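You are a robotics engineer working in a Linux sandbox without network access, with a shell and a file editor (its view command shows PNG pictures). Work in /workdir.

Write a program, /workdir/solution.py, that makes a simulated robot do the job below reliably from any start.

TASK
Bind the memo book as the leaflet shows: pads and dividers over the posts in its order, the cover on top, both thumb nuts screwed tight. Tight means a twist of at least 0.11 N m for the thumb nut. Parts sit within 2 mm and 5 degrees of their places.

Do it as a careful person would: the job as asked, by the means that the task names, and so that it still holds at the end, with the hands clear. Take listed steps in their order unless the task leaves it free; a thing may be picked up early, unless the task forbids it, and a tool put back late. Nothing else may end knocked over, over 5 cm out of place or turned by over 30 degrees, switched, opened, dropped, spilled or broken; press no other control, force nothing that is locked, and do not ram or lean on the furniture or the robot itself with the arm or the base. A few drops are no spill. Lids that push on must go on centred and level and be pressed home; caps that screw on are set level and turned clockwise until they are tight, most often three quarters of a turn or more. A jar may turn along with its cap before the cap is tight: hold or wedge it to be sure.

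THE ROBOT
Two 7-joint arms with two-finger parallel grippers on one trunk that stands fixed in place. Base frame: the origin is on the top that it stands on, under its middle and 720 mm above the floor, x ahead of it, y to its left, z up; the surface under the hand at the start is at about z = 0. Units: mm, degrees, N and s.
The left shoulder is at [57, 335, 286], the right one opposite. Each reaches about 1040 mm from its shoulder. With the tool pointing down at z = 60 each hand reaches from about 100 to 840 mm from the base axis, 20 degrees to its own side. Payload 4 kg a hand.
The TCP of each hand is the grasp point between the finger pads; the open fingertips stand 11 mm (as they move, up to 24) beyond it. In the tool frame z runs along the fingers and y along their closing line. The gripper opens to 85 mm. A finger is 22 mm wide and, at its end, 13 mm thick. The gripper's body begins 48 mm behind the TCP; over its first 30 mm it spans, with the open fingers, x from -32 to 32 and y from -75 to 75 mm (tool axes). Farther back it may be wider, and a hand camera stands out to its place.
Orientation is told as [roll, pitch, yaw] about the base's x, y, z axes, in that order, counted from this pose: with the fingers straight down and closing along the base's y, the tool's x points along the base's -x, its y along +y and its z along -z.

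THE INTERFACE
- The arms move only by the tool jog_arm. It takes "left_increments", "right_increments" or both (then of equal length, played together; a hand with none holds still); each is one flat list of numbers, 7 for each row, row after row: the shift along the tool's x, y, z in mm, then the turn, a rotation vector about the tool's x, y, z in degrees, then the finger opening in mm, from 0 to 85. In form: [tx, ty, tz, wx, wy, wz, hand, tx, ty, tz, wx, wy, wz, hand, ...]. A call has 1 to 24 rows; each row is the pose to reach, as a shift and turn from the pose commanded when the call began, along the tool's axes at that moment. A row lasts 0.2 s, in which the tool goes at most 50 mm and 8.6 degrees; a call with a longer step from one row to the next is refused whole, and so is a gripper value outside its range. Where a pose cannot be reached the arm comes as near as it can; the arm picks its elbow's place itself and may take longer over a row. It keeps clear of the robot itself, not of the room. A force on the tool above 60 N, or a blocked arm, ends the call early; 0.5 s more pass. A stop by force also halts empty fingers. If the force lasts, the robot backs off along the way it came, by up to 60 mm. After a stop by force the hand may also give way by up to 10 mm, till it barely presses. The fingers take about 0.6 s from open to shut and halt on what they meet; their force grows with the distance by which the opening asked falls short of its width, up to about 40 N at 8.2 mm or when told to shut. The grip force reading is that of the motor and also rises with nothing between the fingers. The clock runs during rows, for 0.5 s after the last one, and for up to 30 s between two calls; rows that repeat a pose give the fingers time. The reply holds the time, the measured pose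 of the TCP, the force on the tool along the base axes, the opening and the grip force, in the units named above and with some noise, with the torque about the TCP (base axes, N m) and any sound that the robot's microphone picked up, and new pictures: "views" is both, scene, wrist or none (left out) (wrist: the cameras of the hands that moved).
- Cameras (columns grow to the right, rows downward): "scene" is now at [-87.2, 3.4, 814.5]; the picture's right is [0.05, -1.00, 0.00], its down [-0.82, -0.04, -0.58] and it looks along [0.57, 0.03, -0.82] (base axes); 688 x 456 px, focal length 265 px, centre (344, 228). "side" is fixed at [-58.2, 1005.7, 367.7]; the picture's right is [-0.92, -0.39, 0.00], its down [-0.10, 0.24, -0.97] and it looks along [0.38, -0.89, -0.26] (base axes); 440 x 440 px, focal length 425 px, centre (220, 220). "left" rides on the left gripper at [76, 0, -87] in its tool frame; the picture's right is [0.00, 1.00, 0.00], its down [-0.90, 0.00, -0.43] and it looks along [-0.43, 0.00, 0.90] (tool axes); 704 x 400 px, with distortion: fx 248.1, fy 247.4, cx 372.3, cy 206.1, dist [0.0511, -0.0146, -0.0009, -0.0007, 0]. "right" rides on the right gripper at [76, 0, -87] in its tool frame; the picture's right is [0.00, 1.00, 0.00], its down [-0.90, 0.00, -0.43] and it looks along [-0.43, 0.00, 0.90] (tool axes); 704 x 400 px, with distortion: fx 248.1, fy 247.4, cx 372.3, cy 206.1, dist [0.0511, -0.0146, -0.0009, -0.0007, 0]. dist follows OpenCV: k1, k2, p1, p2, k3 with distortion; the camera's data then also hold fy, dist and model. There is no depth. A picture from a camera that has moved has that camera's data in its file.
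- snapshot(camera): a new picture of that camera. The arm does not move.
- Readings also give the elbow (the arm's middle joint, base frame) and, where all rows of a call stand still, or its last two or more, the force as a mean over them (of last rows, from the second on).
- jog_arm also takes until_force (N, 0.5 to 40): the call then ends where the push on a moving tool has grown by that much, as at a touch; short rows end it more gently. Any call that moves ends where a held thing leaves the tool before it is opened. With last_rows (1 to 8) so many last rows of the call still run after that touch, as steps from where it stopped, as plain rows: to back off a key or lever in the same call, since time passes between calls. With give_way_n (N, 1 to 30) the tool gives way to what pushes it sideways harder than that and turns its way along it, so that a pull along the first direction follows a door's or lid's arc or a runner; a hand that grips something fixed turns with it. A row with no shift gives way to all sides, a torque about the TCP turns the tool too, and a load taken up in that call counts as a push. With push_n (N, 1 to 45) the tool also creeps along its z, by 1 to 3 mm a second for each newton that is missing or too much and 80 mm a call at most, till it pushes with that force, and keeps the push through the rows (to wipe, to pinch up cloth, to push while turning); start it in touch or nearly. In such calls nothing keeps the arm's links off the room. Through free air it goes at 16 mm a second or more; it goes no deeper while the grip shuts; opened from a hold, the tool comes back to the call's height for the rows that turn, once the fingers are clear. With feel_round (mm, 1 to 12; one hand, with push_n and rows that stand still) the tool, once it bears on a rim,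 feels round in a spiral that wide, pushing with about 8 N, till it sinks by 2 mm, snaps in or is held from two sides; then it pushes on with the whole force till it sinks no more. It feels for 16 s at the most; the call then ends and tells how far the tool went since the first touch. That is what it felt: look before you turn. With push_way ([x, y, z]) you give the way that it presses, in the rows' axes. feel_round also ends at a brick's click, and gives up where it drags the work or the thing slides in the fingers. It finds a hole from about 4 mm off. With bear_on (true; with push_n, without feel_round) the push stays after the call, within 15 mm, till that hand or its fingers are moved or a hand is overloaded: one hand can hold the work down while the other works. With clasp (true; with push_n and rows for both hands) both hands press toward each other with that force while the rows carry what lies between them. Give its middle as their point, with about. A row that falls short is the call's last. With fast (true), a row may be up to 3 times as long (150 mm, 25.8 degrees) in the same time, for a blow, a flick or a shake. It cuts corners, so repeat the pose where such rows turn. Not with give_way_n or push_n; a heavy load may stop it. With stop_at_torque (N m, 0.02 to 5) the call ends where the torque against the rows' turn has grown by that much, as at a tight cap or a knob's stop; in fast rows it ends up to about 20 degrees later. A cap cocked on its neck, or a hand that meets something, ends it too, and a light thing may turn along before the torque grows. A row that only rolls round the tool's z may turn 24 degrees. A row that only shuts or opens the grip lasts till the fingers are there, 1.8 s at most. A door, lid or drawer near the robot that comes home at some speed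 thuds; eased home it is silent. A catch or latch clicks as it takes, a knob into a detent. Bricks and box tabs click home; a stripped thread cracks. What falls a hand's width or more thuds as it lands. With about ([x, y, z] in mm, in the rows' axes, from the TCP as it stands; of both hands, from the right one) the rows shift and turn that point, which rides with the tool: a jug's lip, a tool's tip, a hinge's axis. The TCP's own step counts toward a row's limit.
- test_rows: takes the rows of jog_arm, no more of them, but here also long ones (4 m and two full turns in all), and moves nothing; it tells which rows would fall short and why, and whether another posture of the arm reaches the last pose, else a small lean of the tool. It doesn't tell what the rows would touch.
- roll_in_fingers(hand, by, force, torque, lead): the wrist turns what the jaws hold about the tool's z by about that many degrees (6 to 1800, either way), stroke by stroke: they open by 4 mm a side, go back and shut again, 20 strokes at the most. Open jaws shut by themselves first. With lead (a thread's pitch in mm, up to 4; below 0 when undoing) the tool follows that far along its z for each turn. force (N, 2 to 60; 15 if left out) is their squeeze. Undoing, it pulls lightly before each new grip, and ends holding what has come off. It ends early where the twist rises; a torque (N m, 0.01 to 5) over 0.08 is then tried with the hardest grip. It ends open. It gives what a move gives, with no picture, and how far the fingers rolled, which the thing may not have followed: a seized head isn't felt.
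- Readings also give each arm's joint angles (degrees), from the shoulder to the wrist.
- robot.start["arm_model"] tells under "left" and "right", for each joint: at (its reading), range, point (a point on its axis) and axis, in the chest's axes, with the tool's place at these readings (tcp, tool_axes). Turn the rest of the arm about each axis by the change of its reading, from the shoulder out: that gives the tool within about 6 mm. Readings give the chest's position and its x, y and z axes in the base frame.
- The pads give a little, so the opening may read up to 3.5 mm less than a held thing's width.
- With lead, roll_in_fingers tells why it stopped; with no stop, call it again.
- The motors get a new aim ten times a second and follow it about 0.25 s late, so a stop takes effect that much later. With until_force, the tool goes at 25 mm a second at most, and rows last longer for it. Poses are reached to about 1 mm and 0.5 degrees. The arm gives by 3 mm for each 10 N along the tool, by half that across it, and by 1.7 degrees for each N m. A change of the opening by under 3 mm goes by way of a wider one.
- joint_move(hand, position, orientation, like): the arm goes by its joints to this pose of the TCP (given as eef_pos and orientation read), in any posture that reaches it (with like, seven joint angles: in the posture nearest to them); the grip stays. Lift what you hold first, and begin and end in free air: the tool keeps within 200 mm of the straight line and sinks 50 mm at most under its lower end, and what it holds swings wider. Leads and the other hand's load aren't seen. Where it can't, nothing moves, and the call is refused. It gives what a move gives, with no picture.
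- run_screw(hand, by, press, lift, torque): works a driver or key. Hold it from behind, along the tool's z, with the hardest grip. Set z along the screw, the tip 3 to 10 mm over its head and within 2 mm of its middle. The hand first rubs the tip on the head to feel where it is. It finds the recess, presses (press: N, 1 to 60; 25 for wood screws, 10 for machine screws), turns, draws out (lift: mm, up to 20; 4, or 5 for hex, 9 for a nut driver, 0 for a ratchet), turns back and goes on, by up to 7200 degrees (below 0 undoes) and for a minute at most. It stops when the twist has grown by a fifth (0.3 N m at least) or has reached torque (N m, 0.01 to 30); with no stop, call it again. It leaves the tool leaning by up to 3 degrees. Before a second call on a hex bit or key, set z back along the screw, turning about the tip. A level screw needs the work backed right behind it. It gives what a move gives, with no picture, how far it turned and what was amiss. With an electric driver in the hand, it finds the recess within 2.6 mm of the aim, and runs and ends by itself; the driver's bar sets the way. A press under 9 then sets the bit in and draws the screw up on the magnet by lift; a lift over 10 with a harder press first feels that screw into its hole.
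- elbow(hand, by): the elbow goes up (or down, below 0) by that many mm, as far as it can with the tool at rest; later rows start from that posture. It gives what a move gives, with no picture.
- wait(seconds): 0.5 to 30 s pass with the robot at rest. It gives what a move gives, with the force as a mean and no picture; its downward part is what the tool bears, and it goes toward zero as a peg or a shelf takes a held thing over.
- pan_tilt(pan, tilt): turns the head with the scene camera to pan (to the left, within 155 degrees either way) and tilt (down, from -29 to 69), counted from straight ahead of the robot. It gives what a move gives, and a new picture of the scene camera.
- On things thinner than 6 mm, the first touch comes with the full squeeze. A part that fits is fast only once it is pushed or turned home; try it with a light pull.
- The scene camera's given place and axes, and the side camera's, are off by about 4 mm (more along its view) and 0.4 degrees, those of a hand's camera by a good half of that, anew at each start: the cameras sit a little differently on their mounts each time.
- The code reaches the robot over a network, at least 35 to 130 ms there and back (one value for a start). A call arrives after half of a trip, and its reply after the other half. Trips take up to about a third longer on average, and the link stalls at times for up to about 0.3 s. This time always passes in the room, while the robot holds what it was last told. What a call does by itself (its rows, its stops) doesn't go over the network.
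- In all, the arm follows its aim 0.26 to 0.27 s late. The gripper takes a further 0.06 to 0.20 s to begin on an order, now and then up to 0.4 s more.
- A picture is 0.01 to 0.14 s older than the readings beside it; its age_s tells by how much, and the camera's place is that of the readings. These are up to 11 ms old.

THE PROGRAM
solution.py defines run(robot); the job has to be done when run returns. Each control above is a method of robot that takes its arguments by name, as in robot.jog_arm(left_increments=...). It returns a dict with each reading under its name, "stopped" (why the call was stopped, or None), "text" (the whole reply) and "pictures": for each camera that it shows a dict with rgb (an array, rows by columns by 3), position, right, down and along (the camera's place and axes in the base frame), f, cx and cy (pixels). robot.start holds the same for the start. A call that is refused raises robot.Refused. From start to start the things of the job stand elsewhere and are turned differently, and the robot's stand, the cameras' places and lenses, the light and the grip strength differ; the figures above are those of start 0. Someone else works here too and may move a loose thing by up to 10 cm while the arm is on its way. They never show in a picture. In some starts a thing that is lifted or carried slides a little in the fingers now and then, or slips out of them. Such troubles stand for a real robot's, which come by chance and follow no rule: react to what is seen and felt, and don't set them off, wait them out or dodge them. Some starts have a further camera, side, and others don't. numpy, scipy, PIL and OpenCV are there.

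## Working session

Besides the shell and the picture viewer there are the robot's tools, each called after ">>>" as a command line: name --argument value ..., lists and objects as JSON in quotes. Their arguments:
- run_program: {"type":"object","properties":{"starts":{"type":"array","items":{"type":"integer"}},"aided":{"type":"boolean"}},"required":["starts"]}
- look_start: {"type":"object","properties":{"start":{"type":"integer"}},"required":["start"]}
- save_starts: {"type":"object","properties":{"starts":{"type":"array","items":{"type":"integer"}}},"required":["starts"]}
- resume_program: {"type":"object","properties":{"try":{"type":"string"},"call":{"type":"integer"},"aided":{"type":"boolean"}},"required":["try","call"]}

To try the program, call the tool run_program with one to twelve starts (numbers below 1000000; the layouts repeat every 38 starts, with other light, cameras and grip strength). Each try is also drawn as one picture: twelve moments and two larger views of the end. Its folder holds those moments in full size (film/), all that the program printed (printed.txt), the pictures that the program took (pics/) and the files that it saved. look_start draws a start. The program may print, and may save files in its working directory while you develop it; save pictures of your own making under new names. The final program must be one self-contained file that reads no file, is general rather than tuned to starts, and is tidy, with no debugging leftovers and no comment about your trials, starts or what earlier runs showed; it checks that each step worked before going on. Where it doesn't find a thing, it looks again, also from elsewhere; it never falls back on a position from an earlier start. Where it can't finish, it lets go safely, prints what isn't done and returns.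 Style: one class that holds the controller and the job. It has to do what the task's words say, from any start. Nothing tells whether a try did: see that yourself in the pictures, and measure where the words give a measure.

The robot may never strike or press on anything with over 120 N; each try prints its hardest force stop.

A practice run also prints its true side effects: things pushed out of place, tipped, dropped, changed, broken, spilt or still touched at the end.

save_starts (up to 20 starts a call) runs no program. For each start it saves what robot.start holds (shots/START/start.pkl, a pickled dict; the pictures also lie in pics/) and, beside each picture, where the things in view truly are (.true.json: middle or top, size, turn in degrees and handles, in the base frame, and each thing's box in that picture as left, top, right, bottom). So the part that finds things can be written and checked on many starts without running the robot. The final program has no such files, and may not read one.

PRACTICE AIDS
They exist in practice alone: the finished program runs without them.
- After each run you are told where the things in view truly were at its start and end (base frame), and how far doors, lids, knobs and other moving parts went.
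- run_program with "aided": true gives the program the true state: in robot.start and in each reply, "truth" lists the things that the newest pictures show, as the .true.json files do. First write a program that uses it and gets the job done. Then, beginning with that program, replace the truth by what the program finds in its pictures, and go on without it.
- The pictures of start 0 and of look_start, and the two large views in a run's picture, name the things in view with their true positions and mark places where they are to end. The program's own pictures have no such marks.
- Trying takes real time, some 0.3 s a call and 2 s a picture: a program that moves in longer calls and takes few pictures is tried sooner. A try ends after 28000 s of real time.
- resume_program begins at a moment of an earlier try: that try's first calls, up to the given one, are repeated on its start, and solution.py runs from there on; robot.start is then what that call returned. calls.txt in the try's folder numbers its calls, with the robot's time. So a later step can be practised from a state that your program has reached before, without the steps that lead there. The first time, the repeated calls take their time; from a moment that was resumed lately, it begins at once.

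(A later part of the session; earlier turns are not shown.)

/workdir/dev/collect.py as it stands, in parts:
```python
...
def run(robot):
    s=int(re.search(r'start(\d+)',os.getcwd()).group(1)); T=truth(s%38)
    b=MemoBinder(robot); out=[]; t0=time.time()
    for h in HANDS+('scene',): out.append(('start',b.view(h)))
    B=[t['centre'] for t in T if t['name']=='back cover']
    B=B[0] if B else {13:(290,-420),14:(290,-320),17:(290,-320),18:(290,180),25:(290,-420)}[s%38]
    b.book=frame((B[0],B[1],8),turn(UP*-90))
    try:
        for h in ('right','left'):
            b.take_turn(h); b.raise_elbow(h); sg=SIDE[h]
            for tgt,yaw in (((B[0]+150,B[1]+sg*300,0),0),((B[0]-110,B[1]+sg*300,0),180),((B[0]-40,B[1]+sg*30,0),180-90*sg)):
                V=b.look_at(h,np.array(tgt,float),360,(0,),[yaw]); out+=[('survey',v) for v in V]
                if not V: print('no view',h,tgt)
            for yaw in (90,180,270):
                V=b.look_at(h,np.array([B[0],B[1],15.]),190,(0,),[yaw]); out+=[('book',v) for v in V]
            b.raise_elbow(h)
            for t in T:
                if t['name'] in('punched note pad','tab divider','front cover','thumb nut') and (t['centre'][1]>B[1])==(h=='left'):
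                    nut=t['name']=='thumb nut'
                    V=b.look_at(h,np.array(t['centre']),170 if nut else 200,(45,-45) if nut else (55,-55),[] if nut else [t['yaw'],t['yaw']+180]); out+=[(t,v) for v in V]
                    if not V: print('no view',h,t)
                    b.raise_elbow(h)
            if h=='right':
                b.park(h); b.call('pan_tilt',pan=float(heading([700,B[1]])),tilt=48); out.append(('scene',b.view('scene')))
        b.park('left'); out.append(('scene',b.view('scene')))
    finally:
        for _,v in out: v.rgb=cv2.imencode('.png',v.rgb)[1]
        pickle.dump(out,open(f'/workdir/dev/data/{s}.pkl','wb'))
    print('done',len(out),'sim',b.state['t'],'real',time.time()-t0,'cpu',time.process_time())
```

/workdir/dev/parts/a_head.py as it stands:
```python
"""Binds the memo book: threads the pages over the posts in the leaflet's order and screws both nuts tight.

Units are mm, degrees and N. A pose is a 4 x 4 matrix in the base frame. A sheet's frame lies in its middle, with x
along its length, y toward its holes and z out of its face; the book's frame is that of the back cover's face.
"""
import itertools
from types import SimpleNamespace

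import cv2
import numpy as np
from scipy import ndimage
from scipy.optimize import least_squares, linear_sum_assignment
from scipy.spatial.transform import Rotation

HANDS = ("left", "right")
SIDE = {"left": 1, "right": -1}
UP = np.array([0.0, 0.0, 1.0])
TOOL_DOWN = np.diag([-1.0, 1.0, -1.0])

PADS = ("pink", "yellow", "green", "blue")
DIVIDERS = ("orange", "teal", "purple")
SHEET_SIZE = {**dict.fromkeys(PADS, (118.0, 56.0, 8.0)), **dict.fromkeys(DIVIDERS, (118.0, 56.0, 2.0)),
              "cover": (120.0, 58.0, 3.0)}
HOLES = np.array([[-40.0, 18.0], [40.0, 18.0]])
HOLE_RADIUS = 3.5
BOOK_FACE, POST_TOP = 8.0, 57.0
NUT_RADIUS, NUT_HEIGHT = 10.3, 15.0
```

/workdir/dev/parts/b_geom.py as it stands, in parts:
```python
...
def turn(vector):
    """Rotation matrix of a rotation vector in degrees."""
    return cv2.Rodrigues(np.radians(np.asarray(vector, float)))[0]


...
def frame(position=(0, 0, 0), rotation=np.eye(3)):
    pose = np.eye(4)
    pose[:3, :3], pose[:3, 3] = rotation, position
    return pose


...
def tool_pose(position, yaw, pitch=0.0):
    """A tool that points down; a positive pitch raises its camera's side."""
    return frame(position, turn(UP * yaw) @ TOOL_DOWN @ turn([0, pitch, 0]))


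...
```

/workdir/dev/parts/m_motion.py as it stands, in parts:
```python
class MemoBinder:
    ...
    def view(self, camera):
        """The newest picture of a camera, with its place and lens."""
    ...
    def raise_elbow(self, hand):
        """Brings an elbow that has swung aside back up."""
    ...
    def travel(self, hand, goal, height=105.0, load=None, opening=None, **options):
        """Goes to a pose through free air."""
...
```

View /workdir/v/a.png

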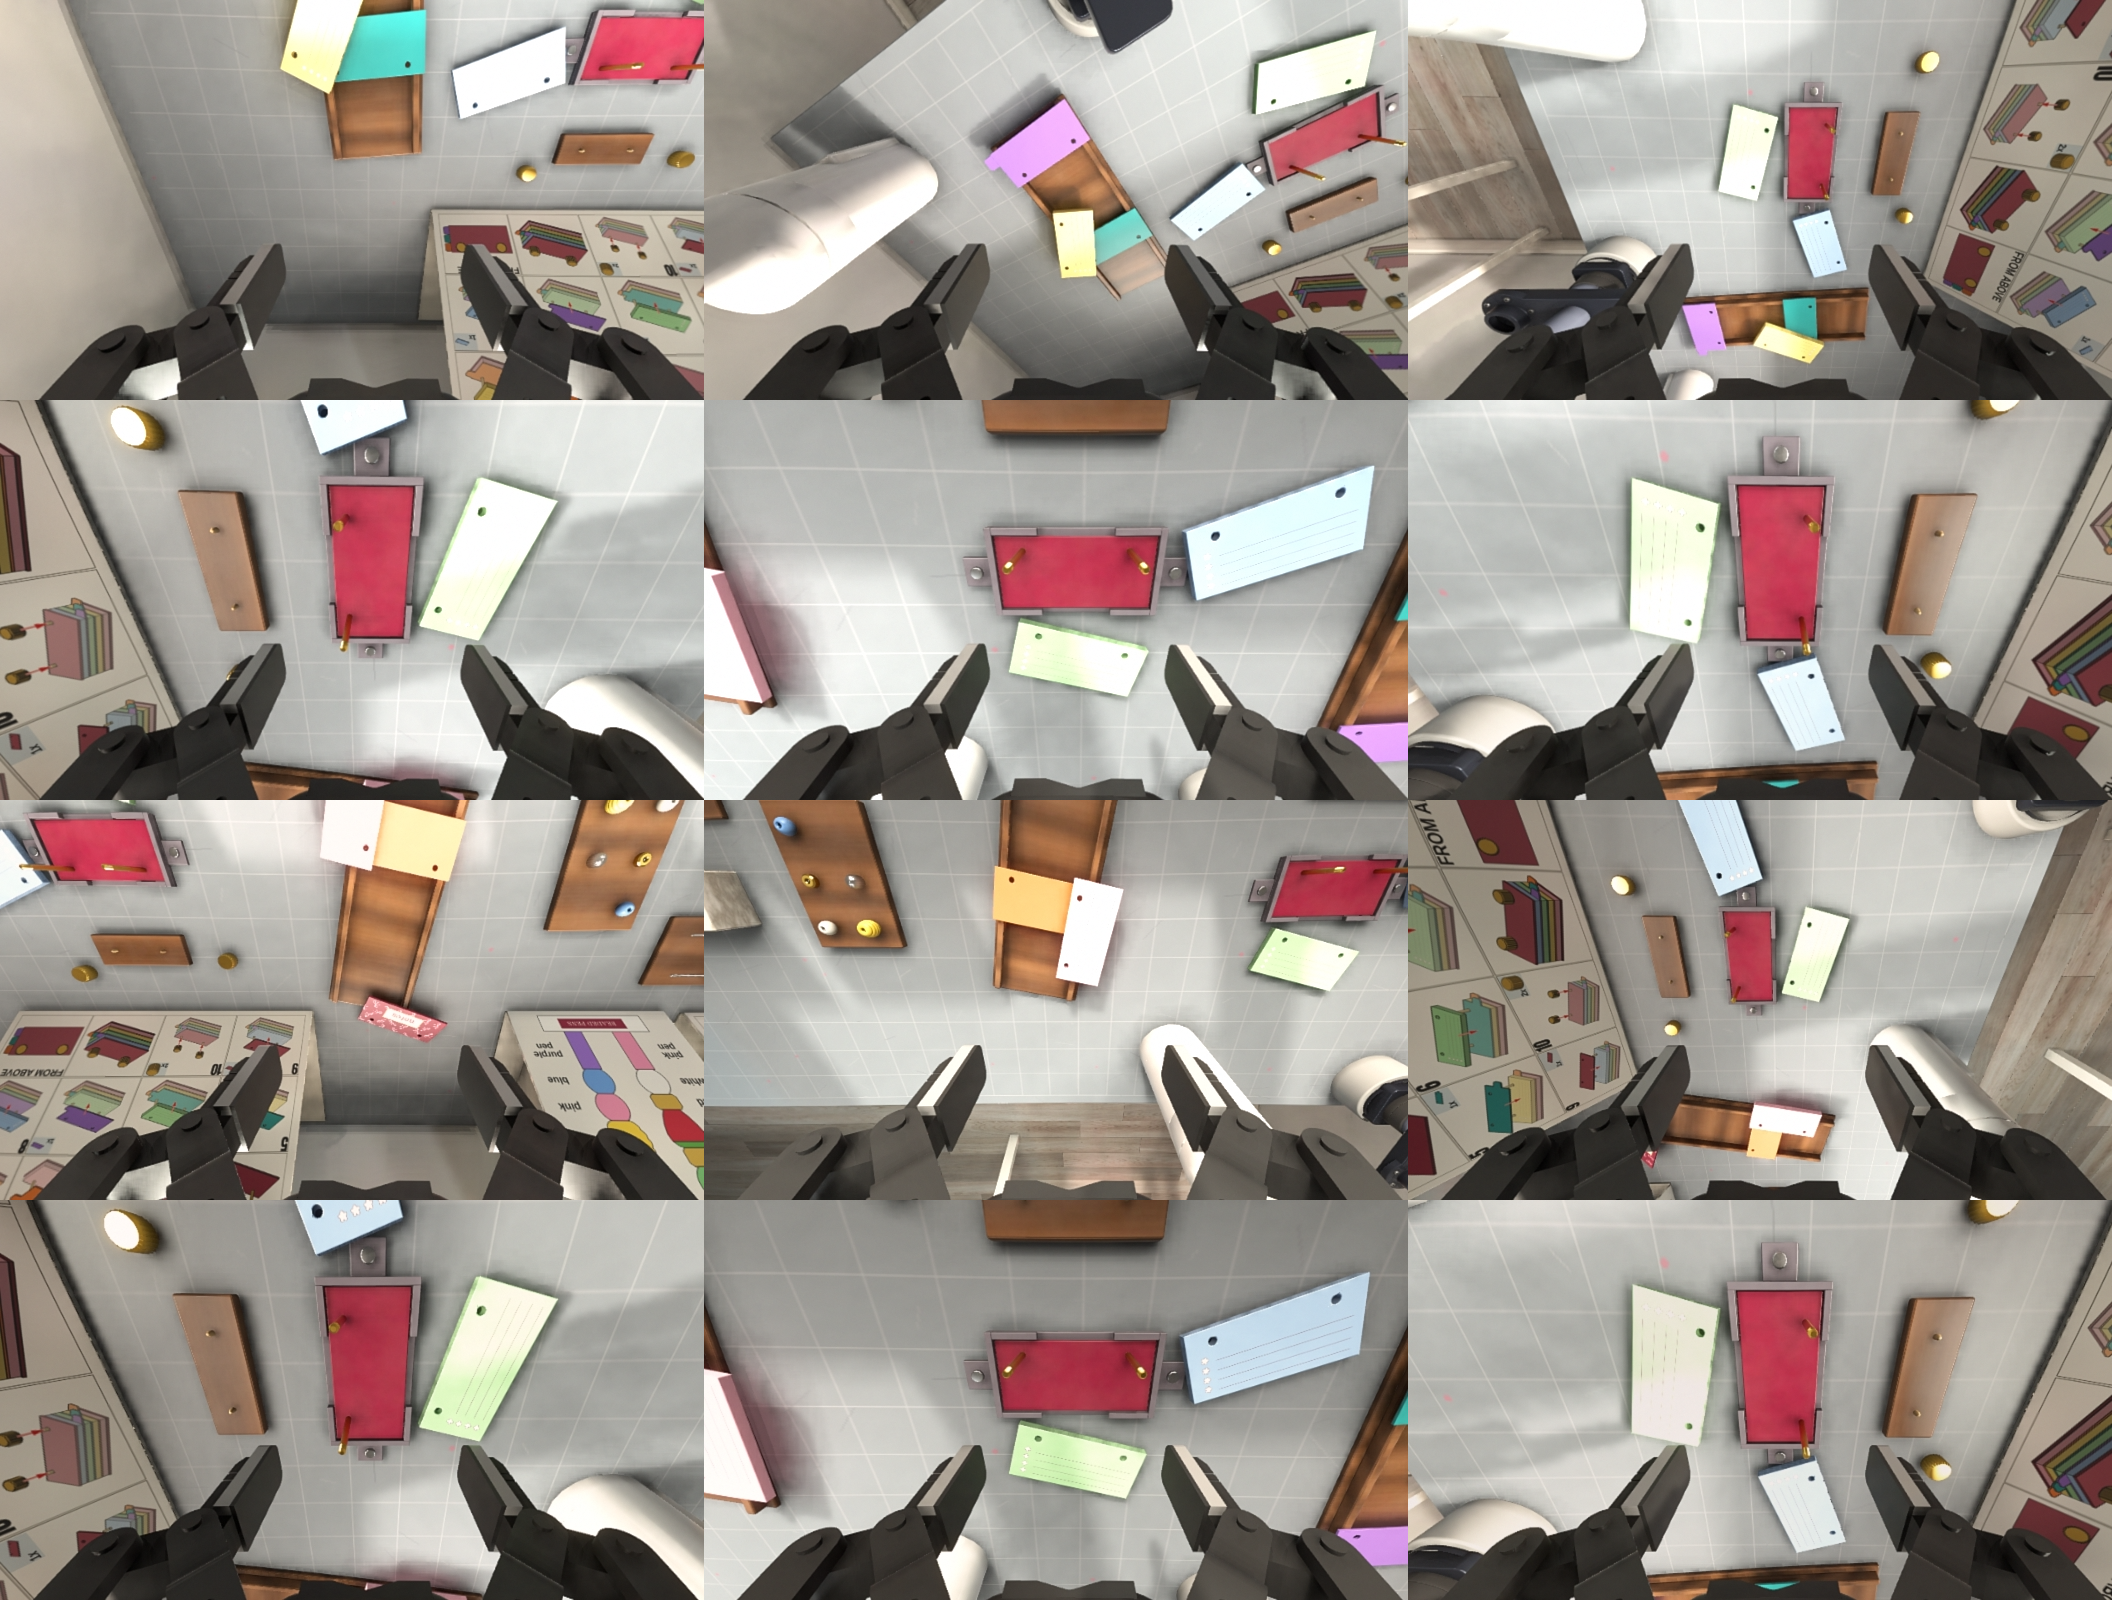

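View /workdir/v/b.png

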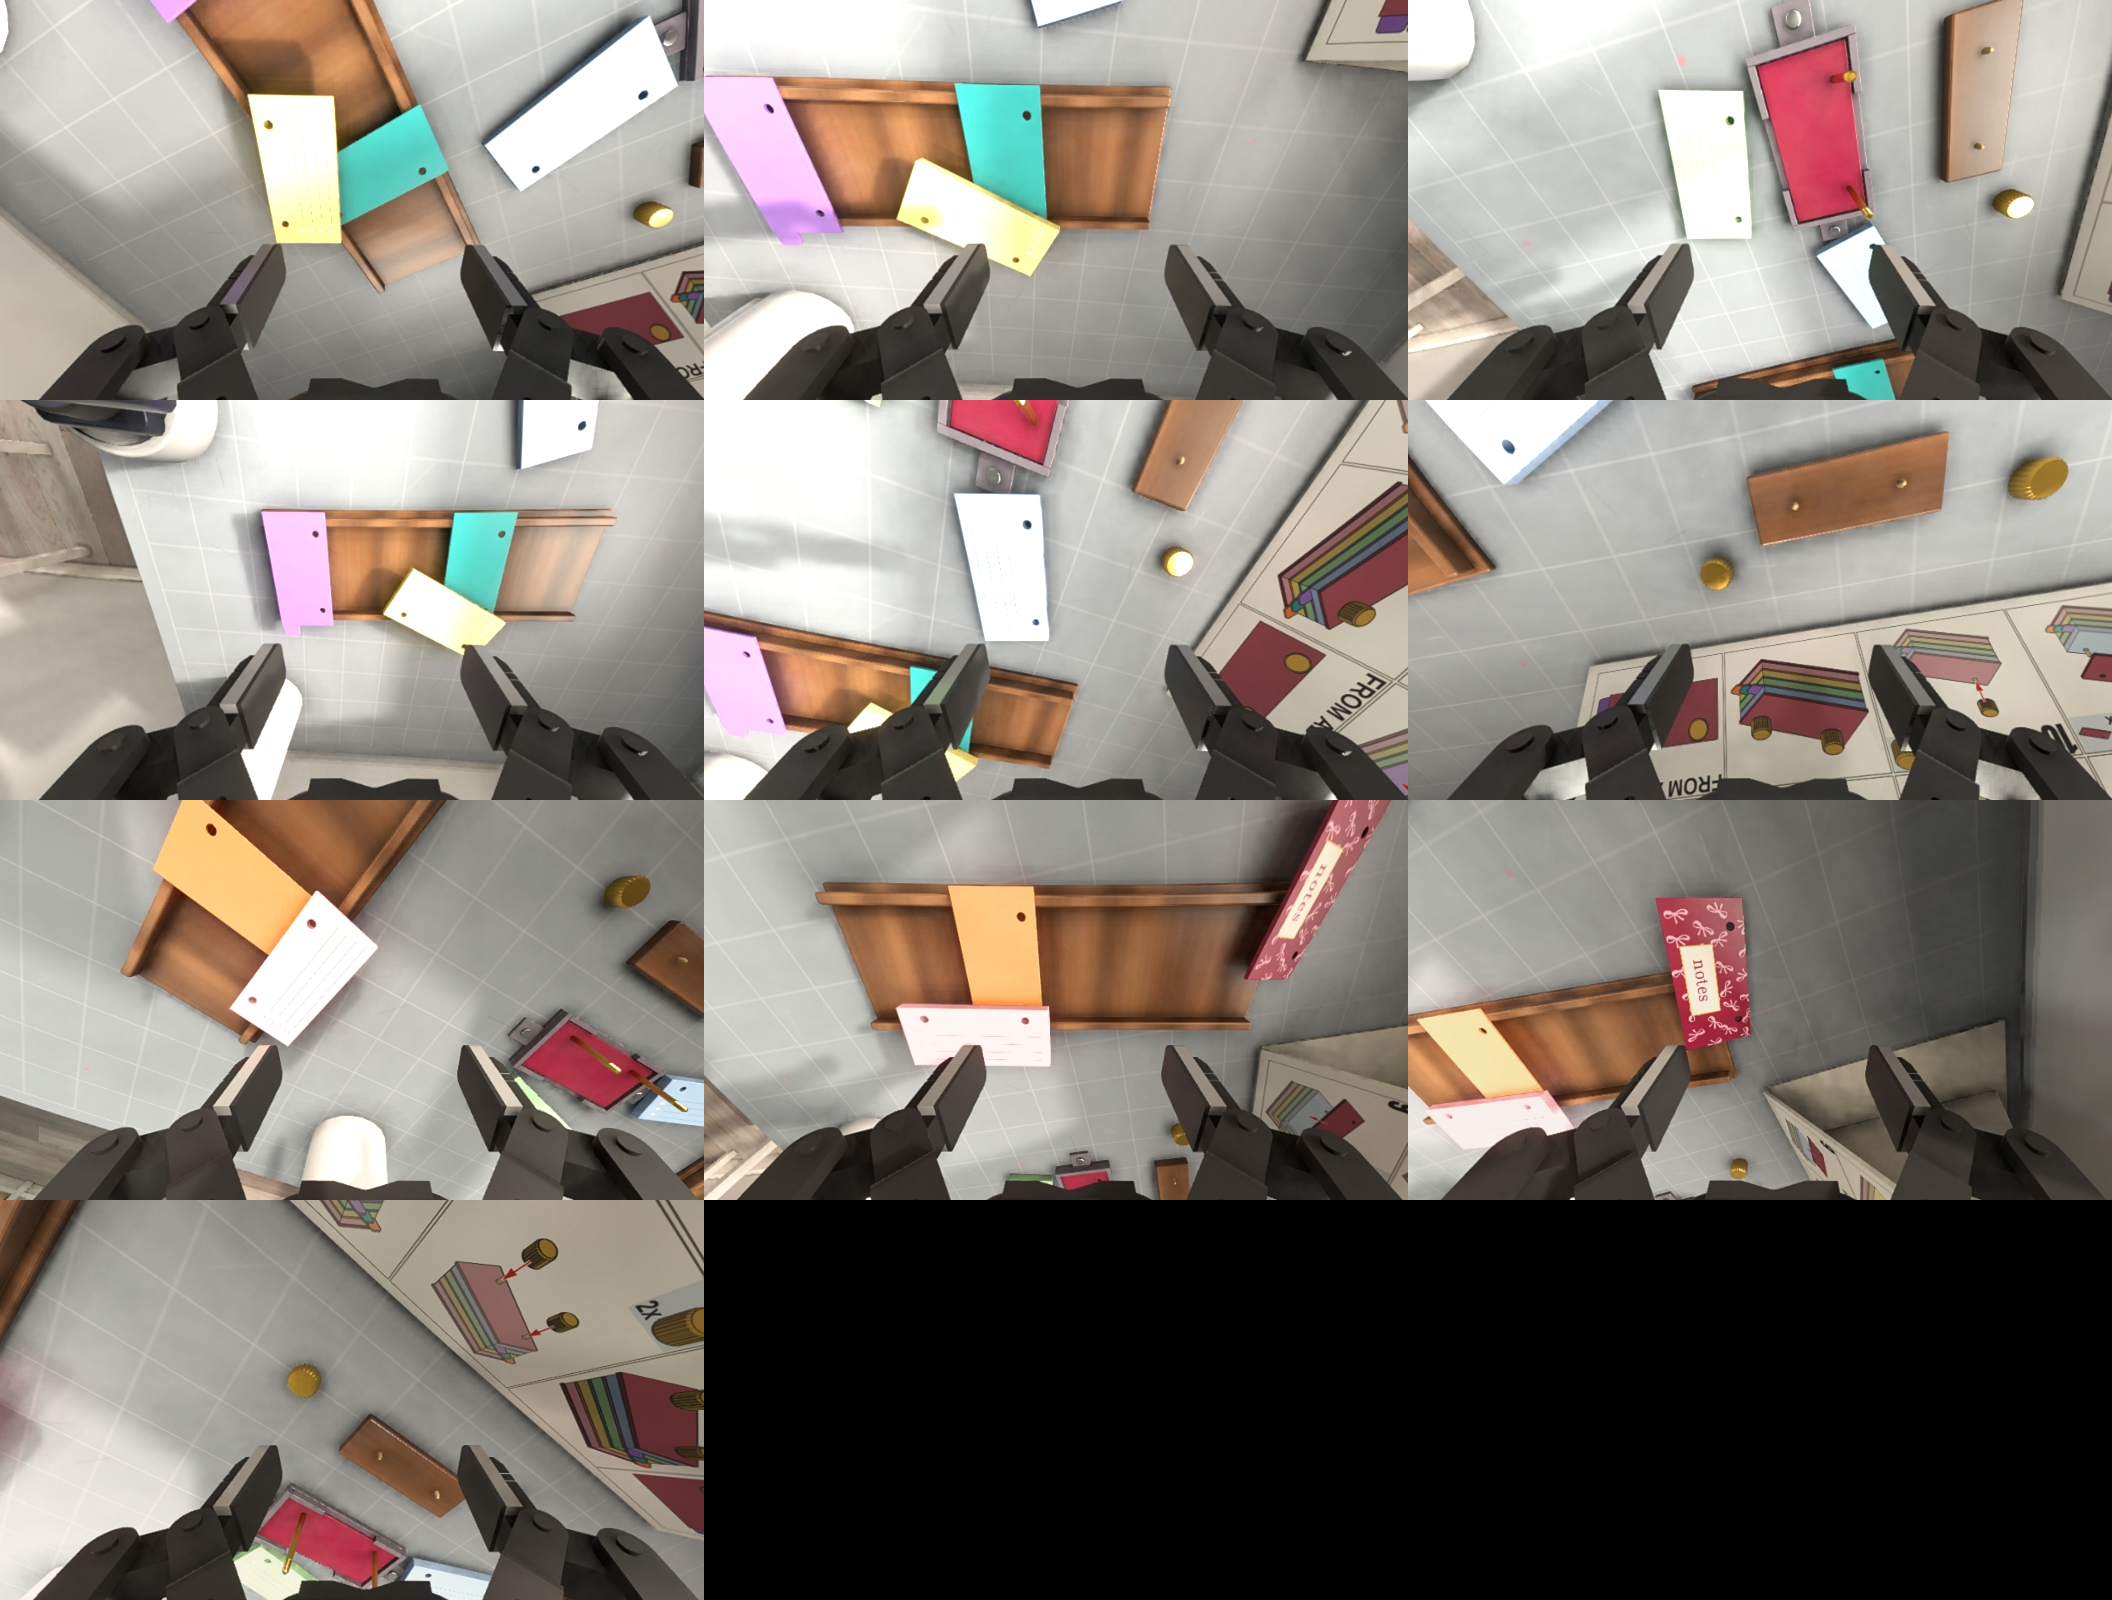

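```bash
cd /workdir; python - <<'E'
s=open('dev/collect.py').read()
s=s.replace("""            b.raise_elbow(h)
            for t in T:""","""            b.raise_elbow(h)
            if (B[1]>0)==(h=='left'):
                g=tool_pose((B[0]+295,B[1],120),0,-35)@frame(-(b.mounts[h][:3,3]+330*(turn([0,-10,0])@UP)))
                if b.travel(h,g,hold=1,look=True): out.append(('leaflet',b.view(h)))
                else: print('no leaflet view')
            for t in T:""")
open('dev/collect.py','w').write(s)
E
cat dev/parts/a_head.py dev/parts/b_geom.py dev/parts/c_cam.py dev/parts/m_motion.py dev/collect.py > solution.py
```

```text
(no output)
```

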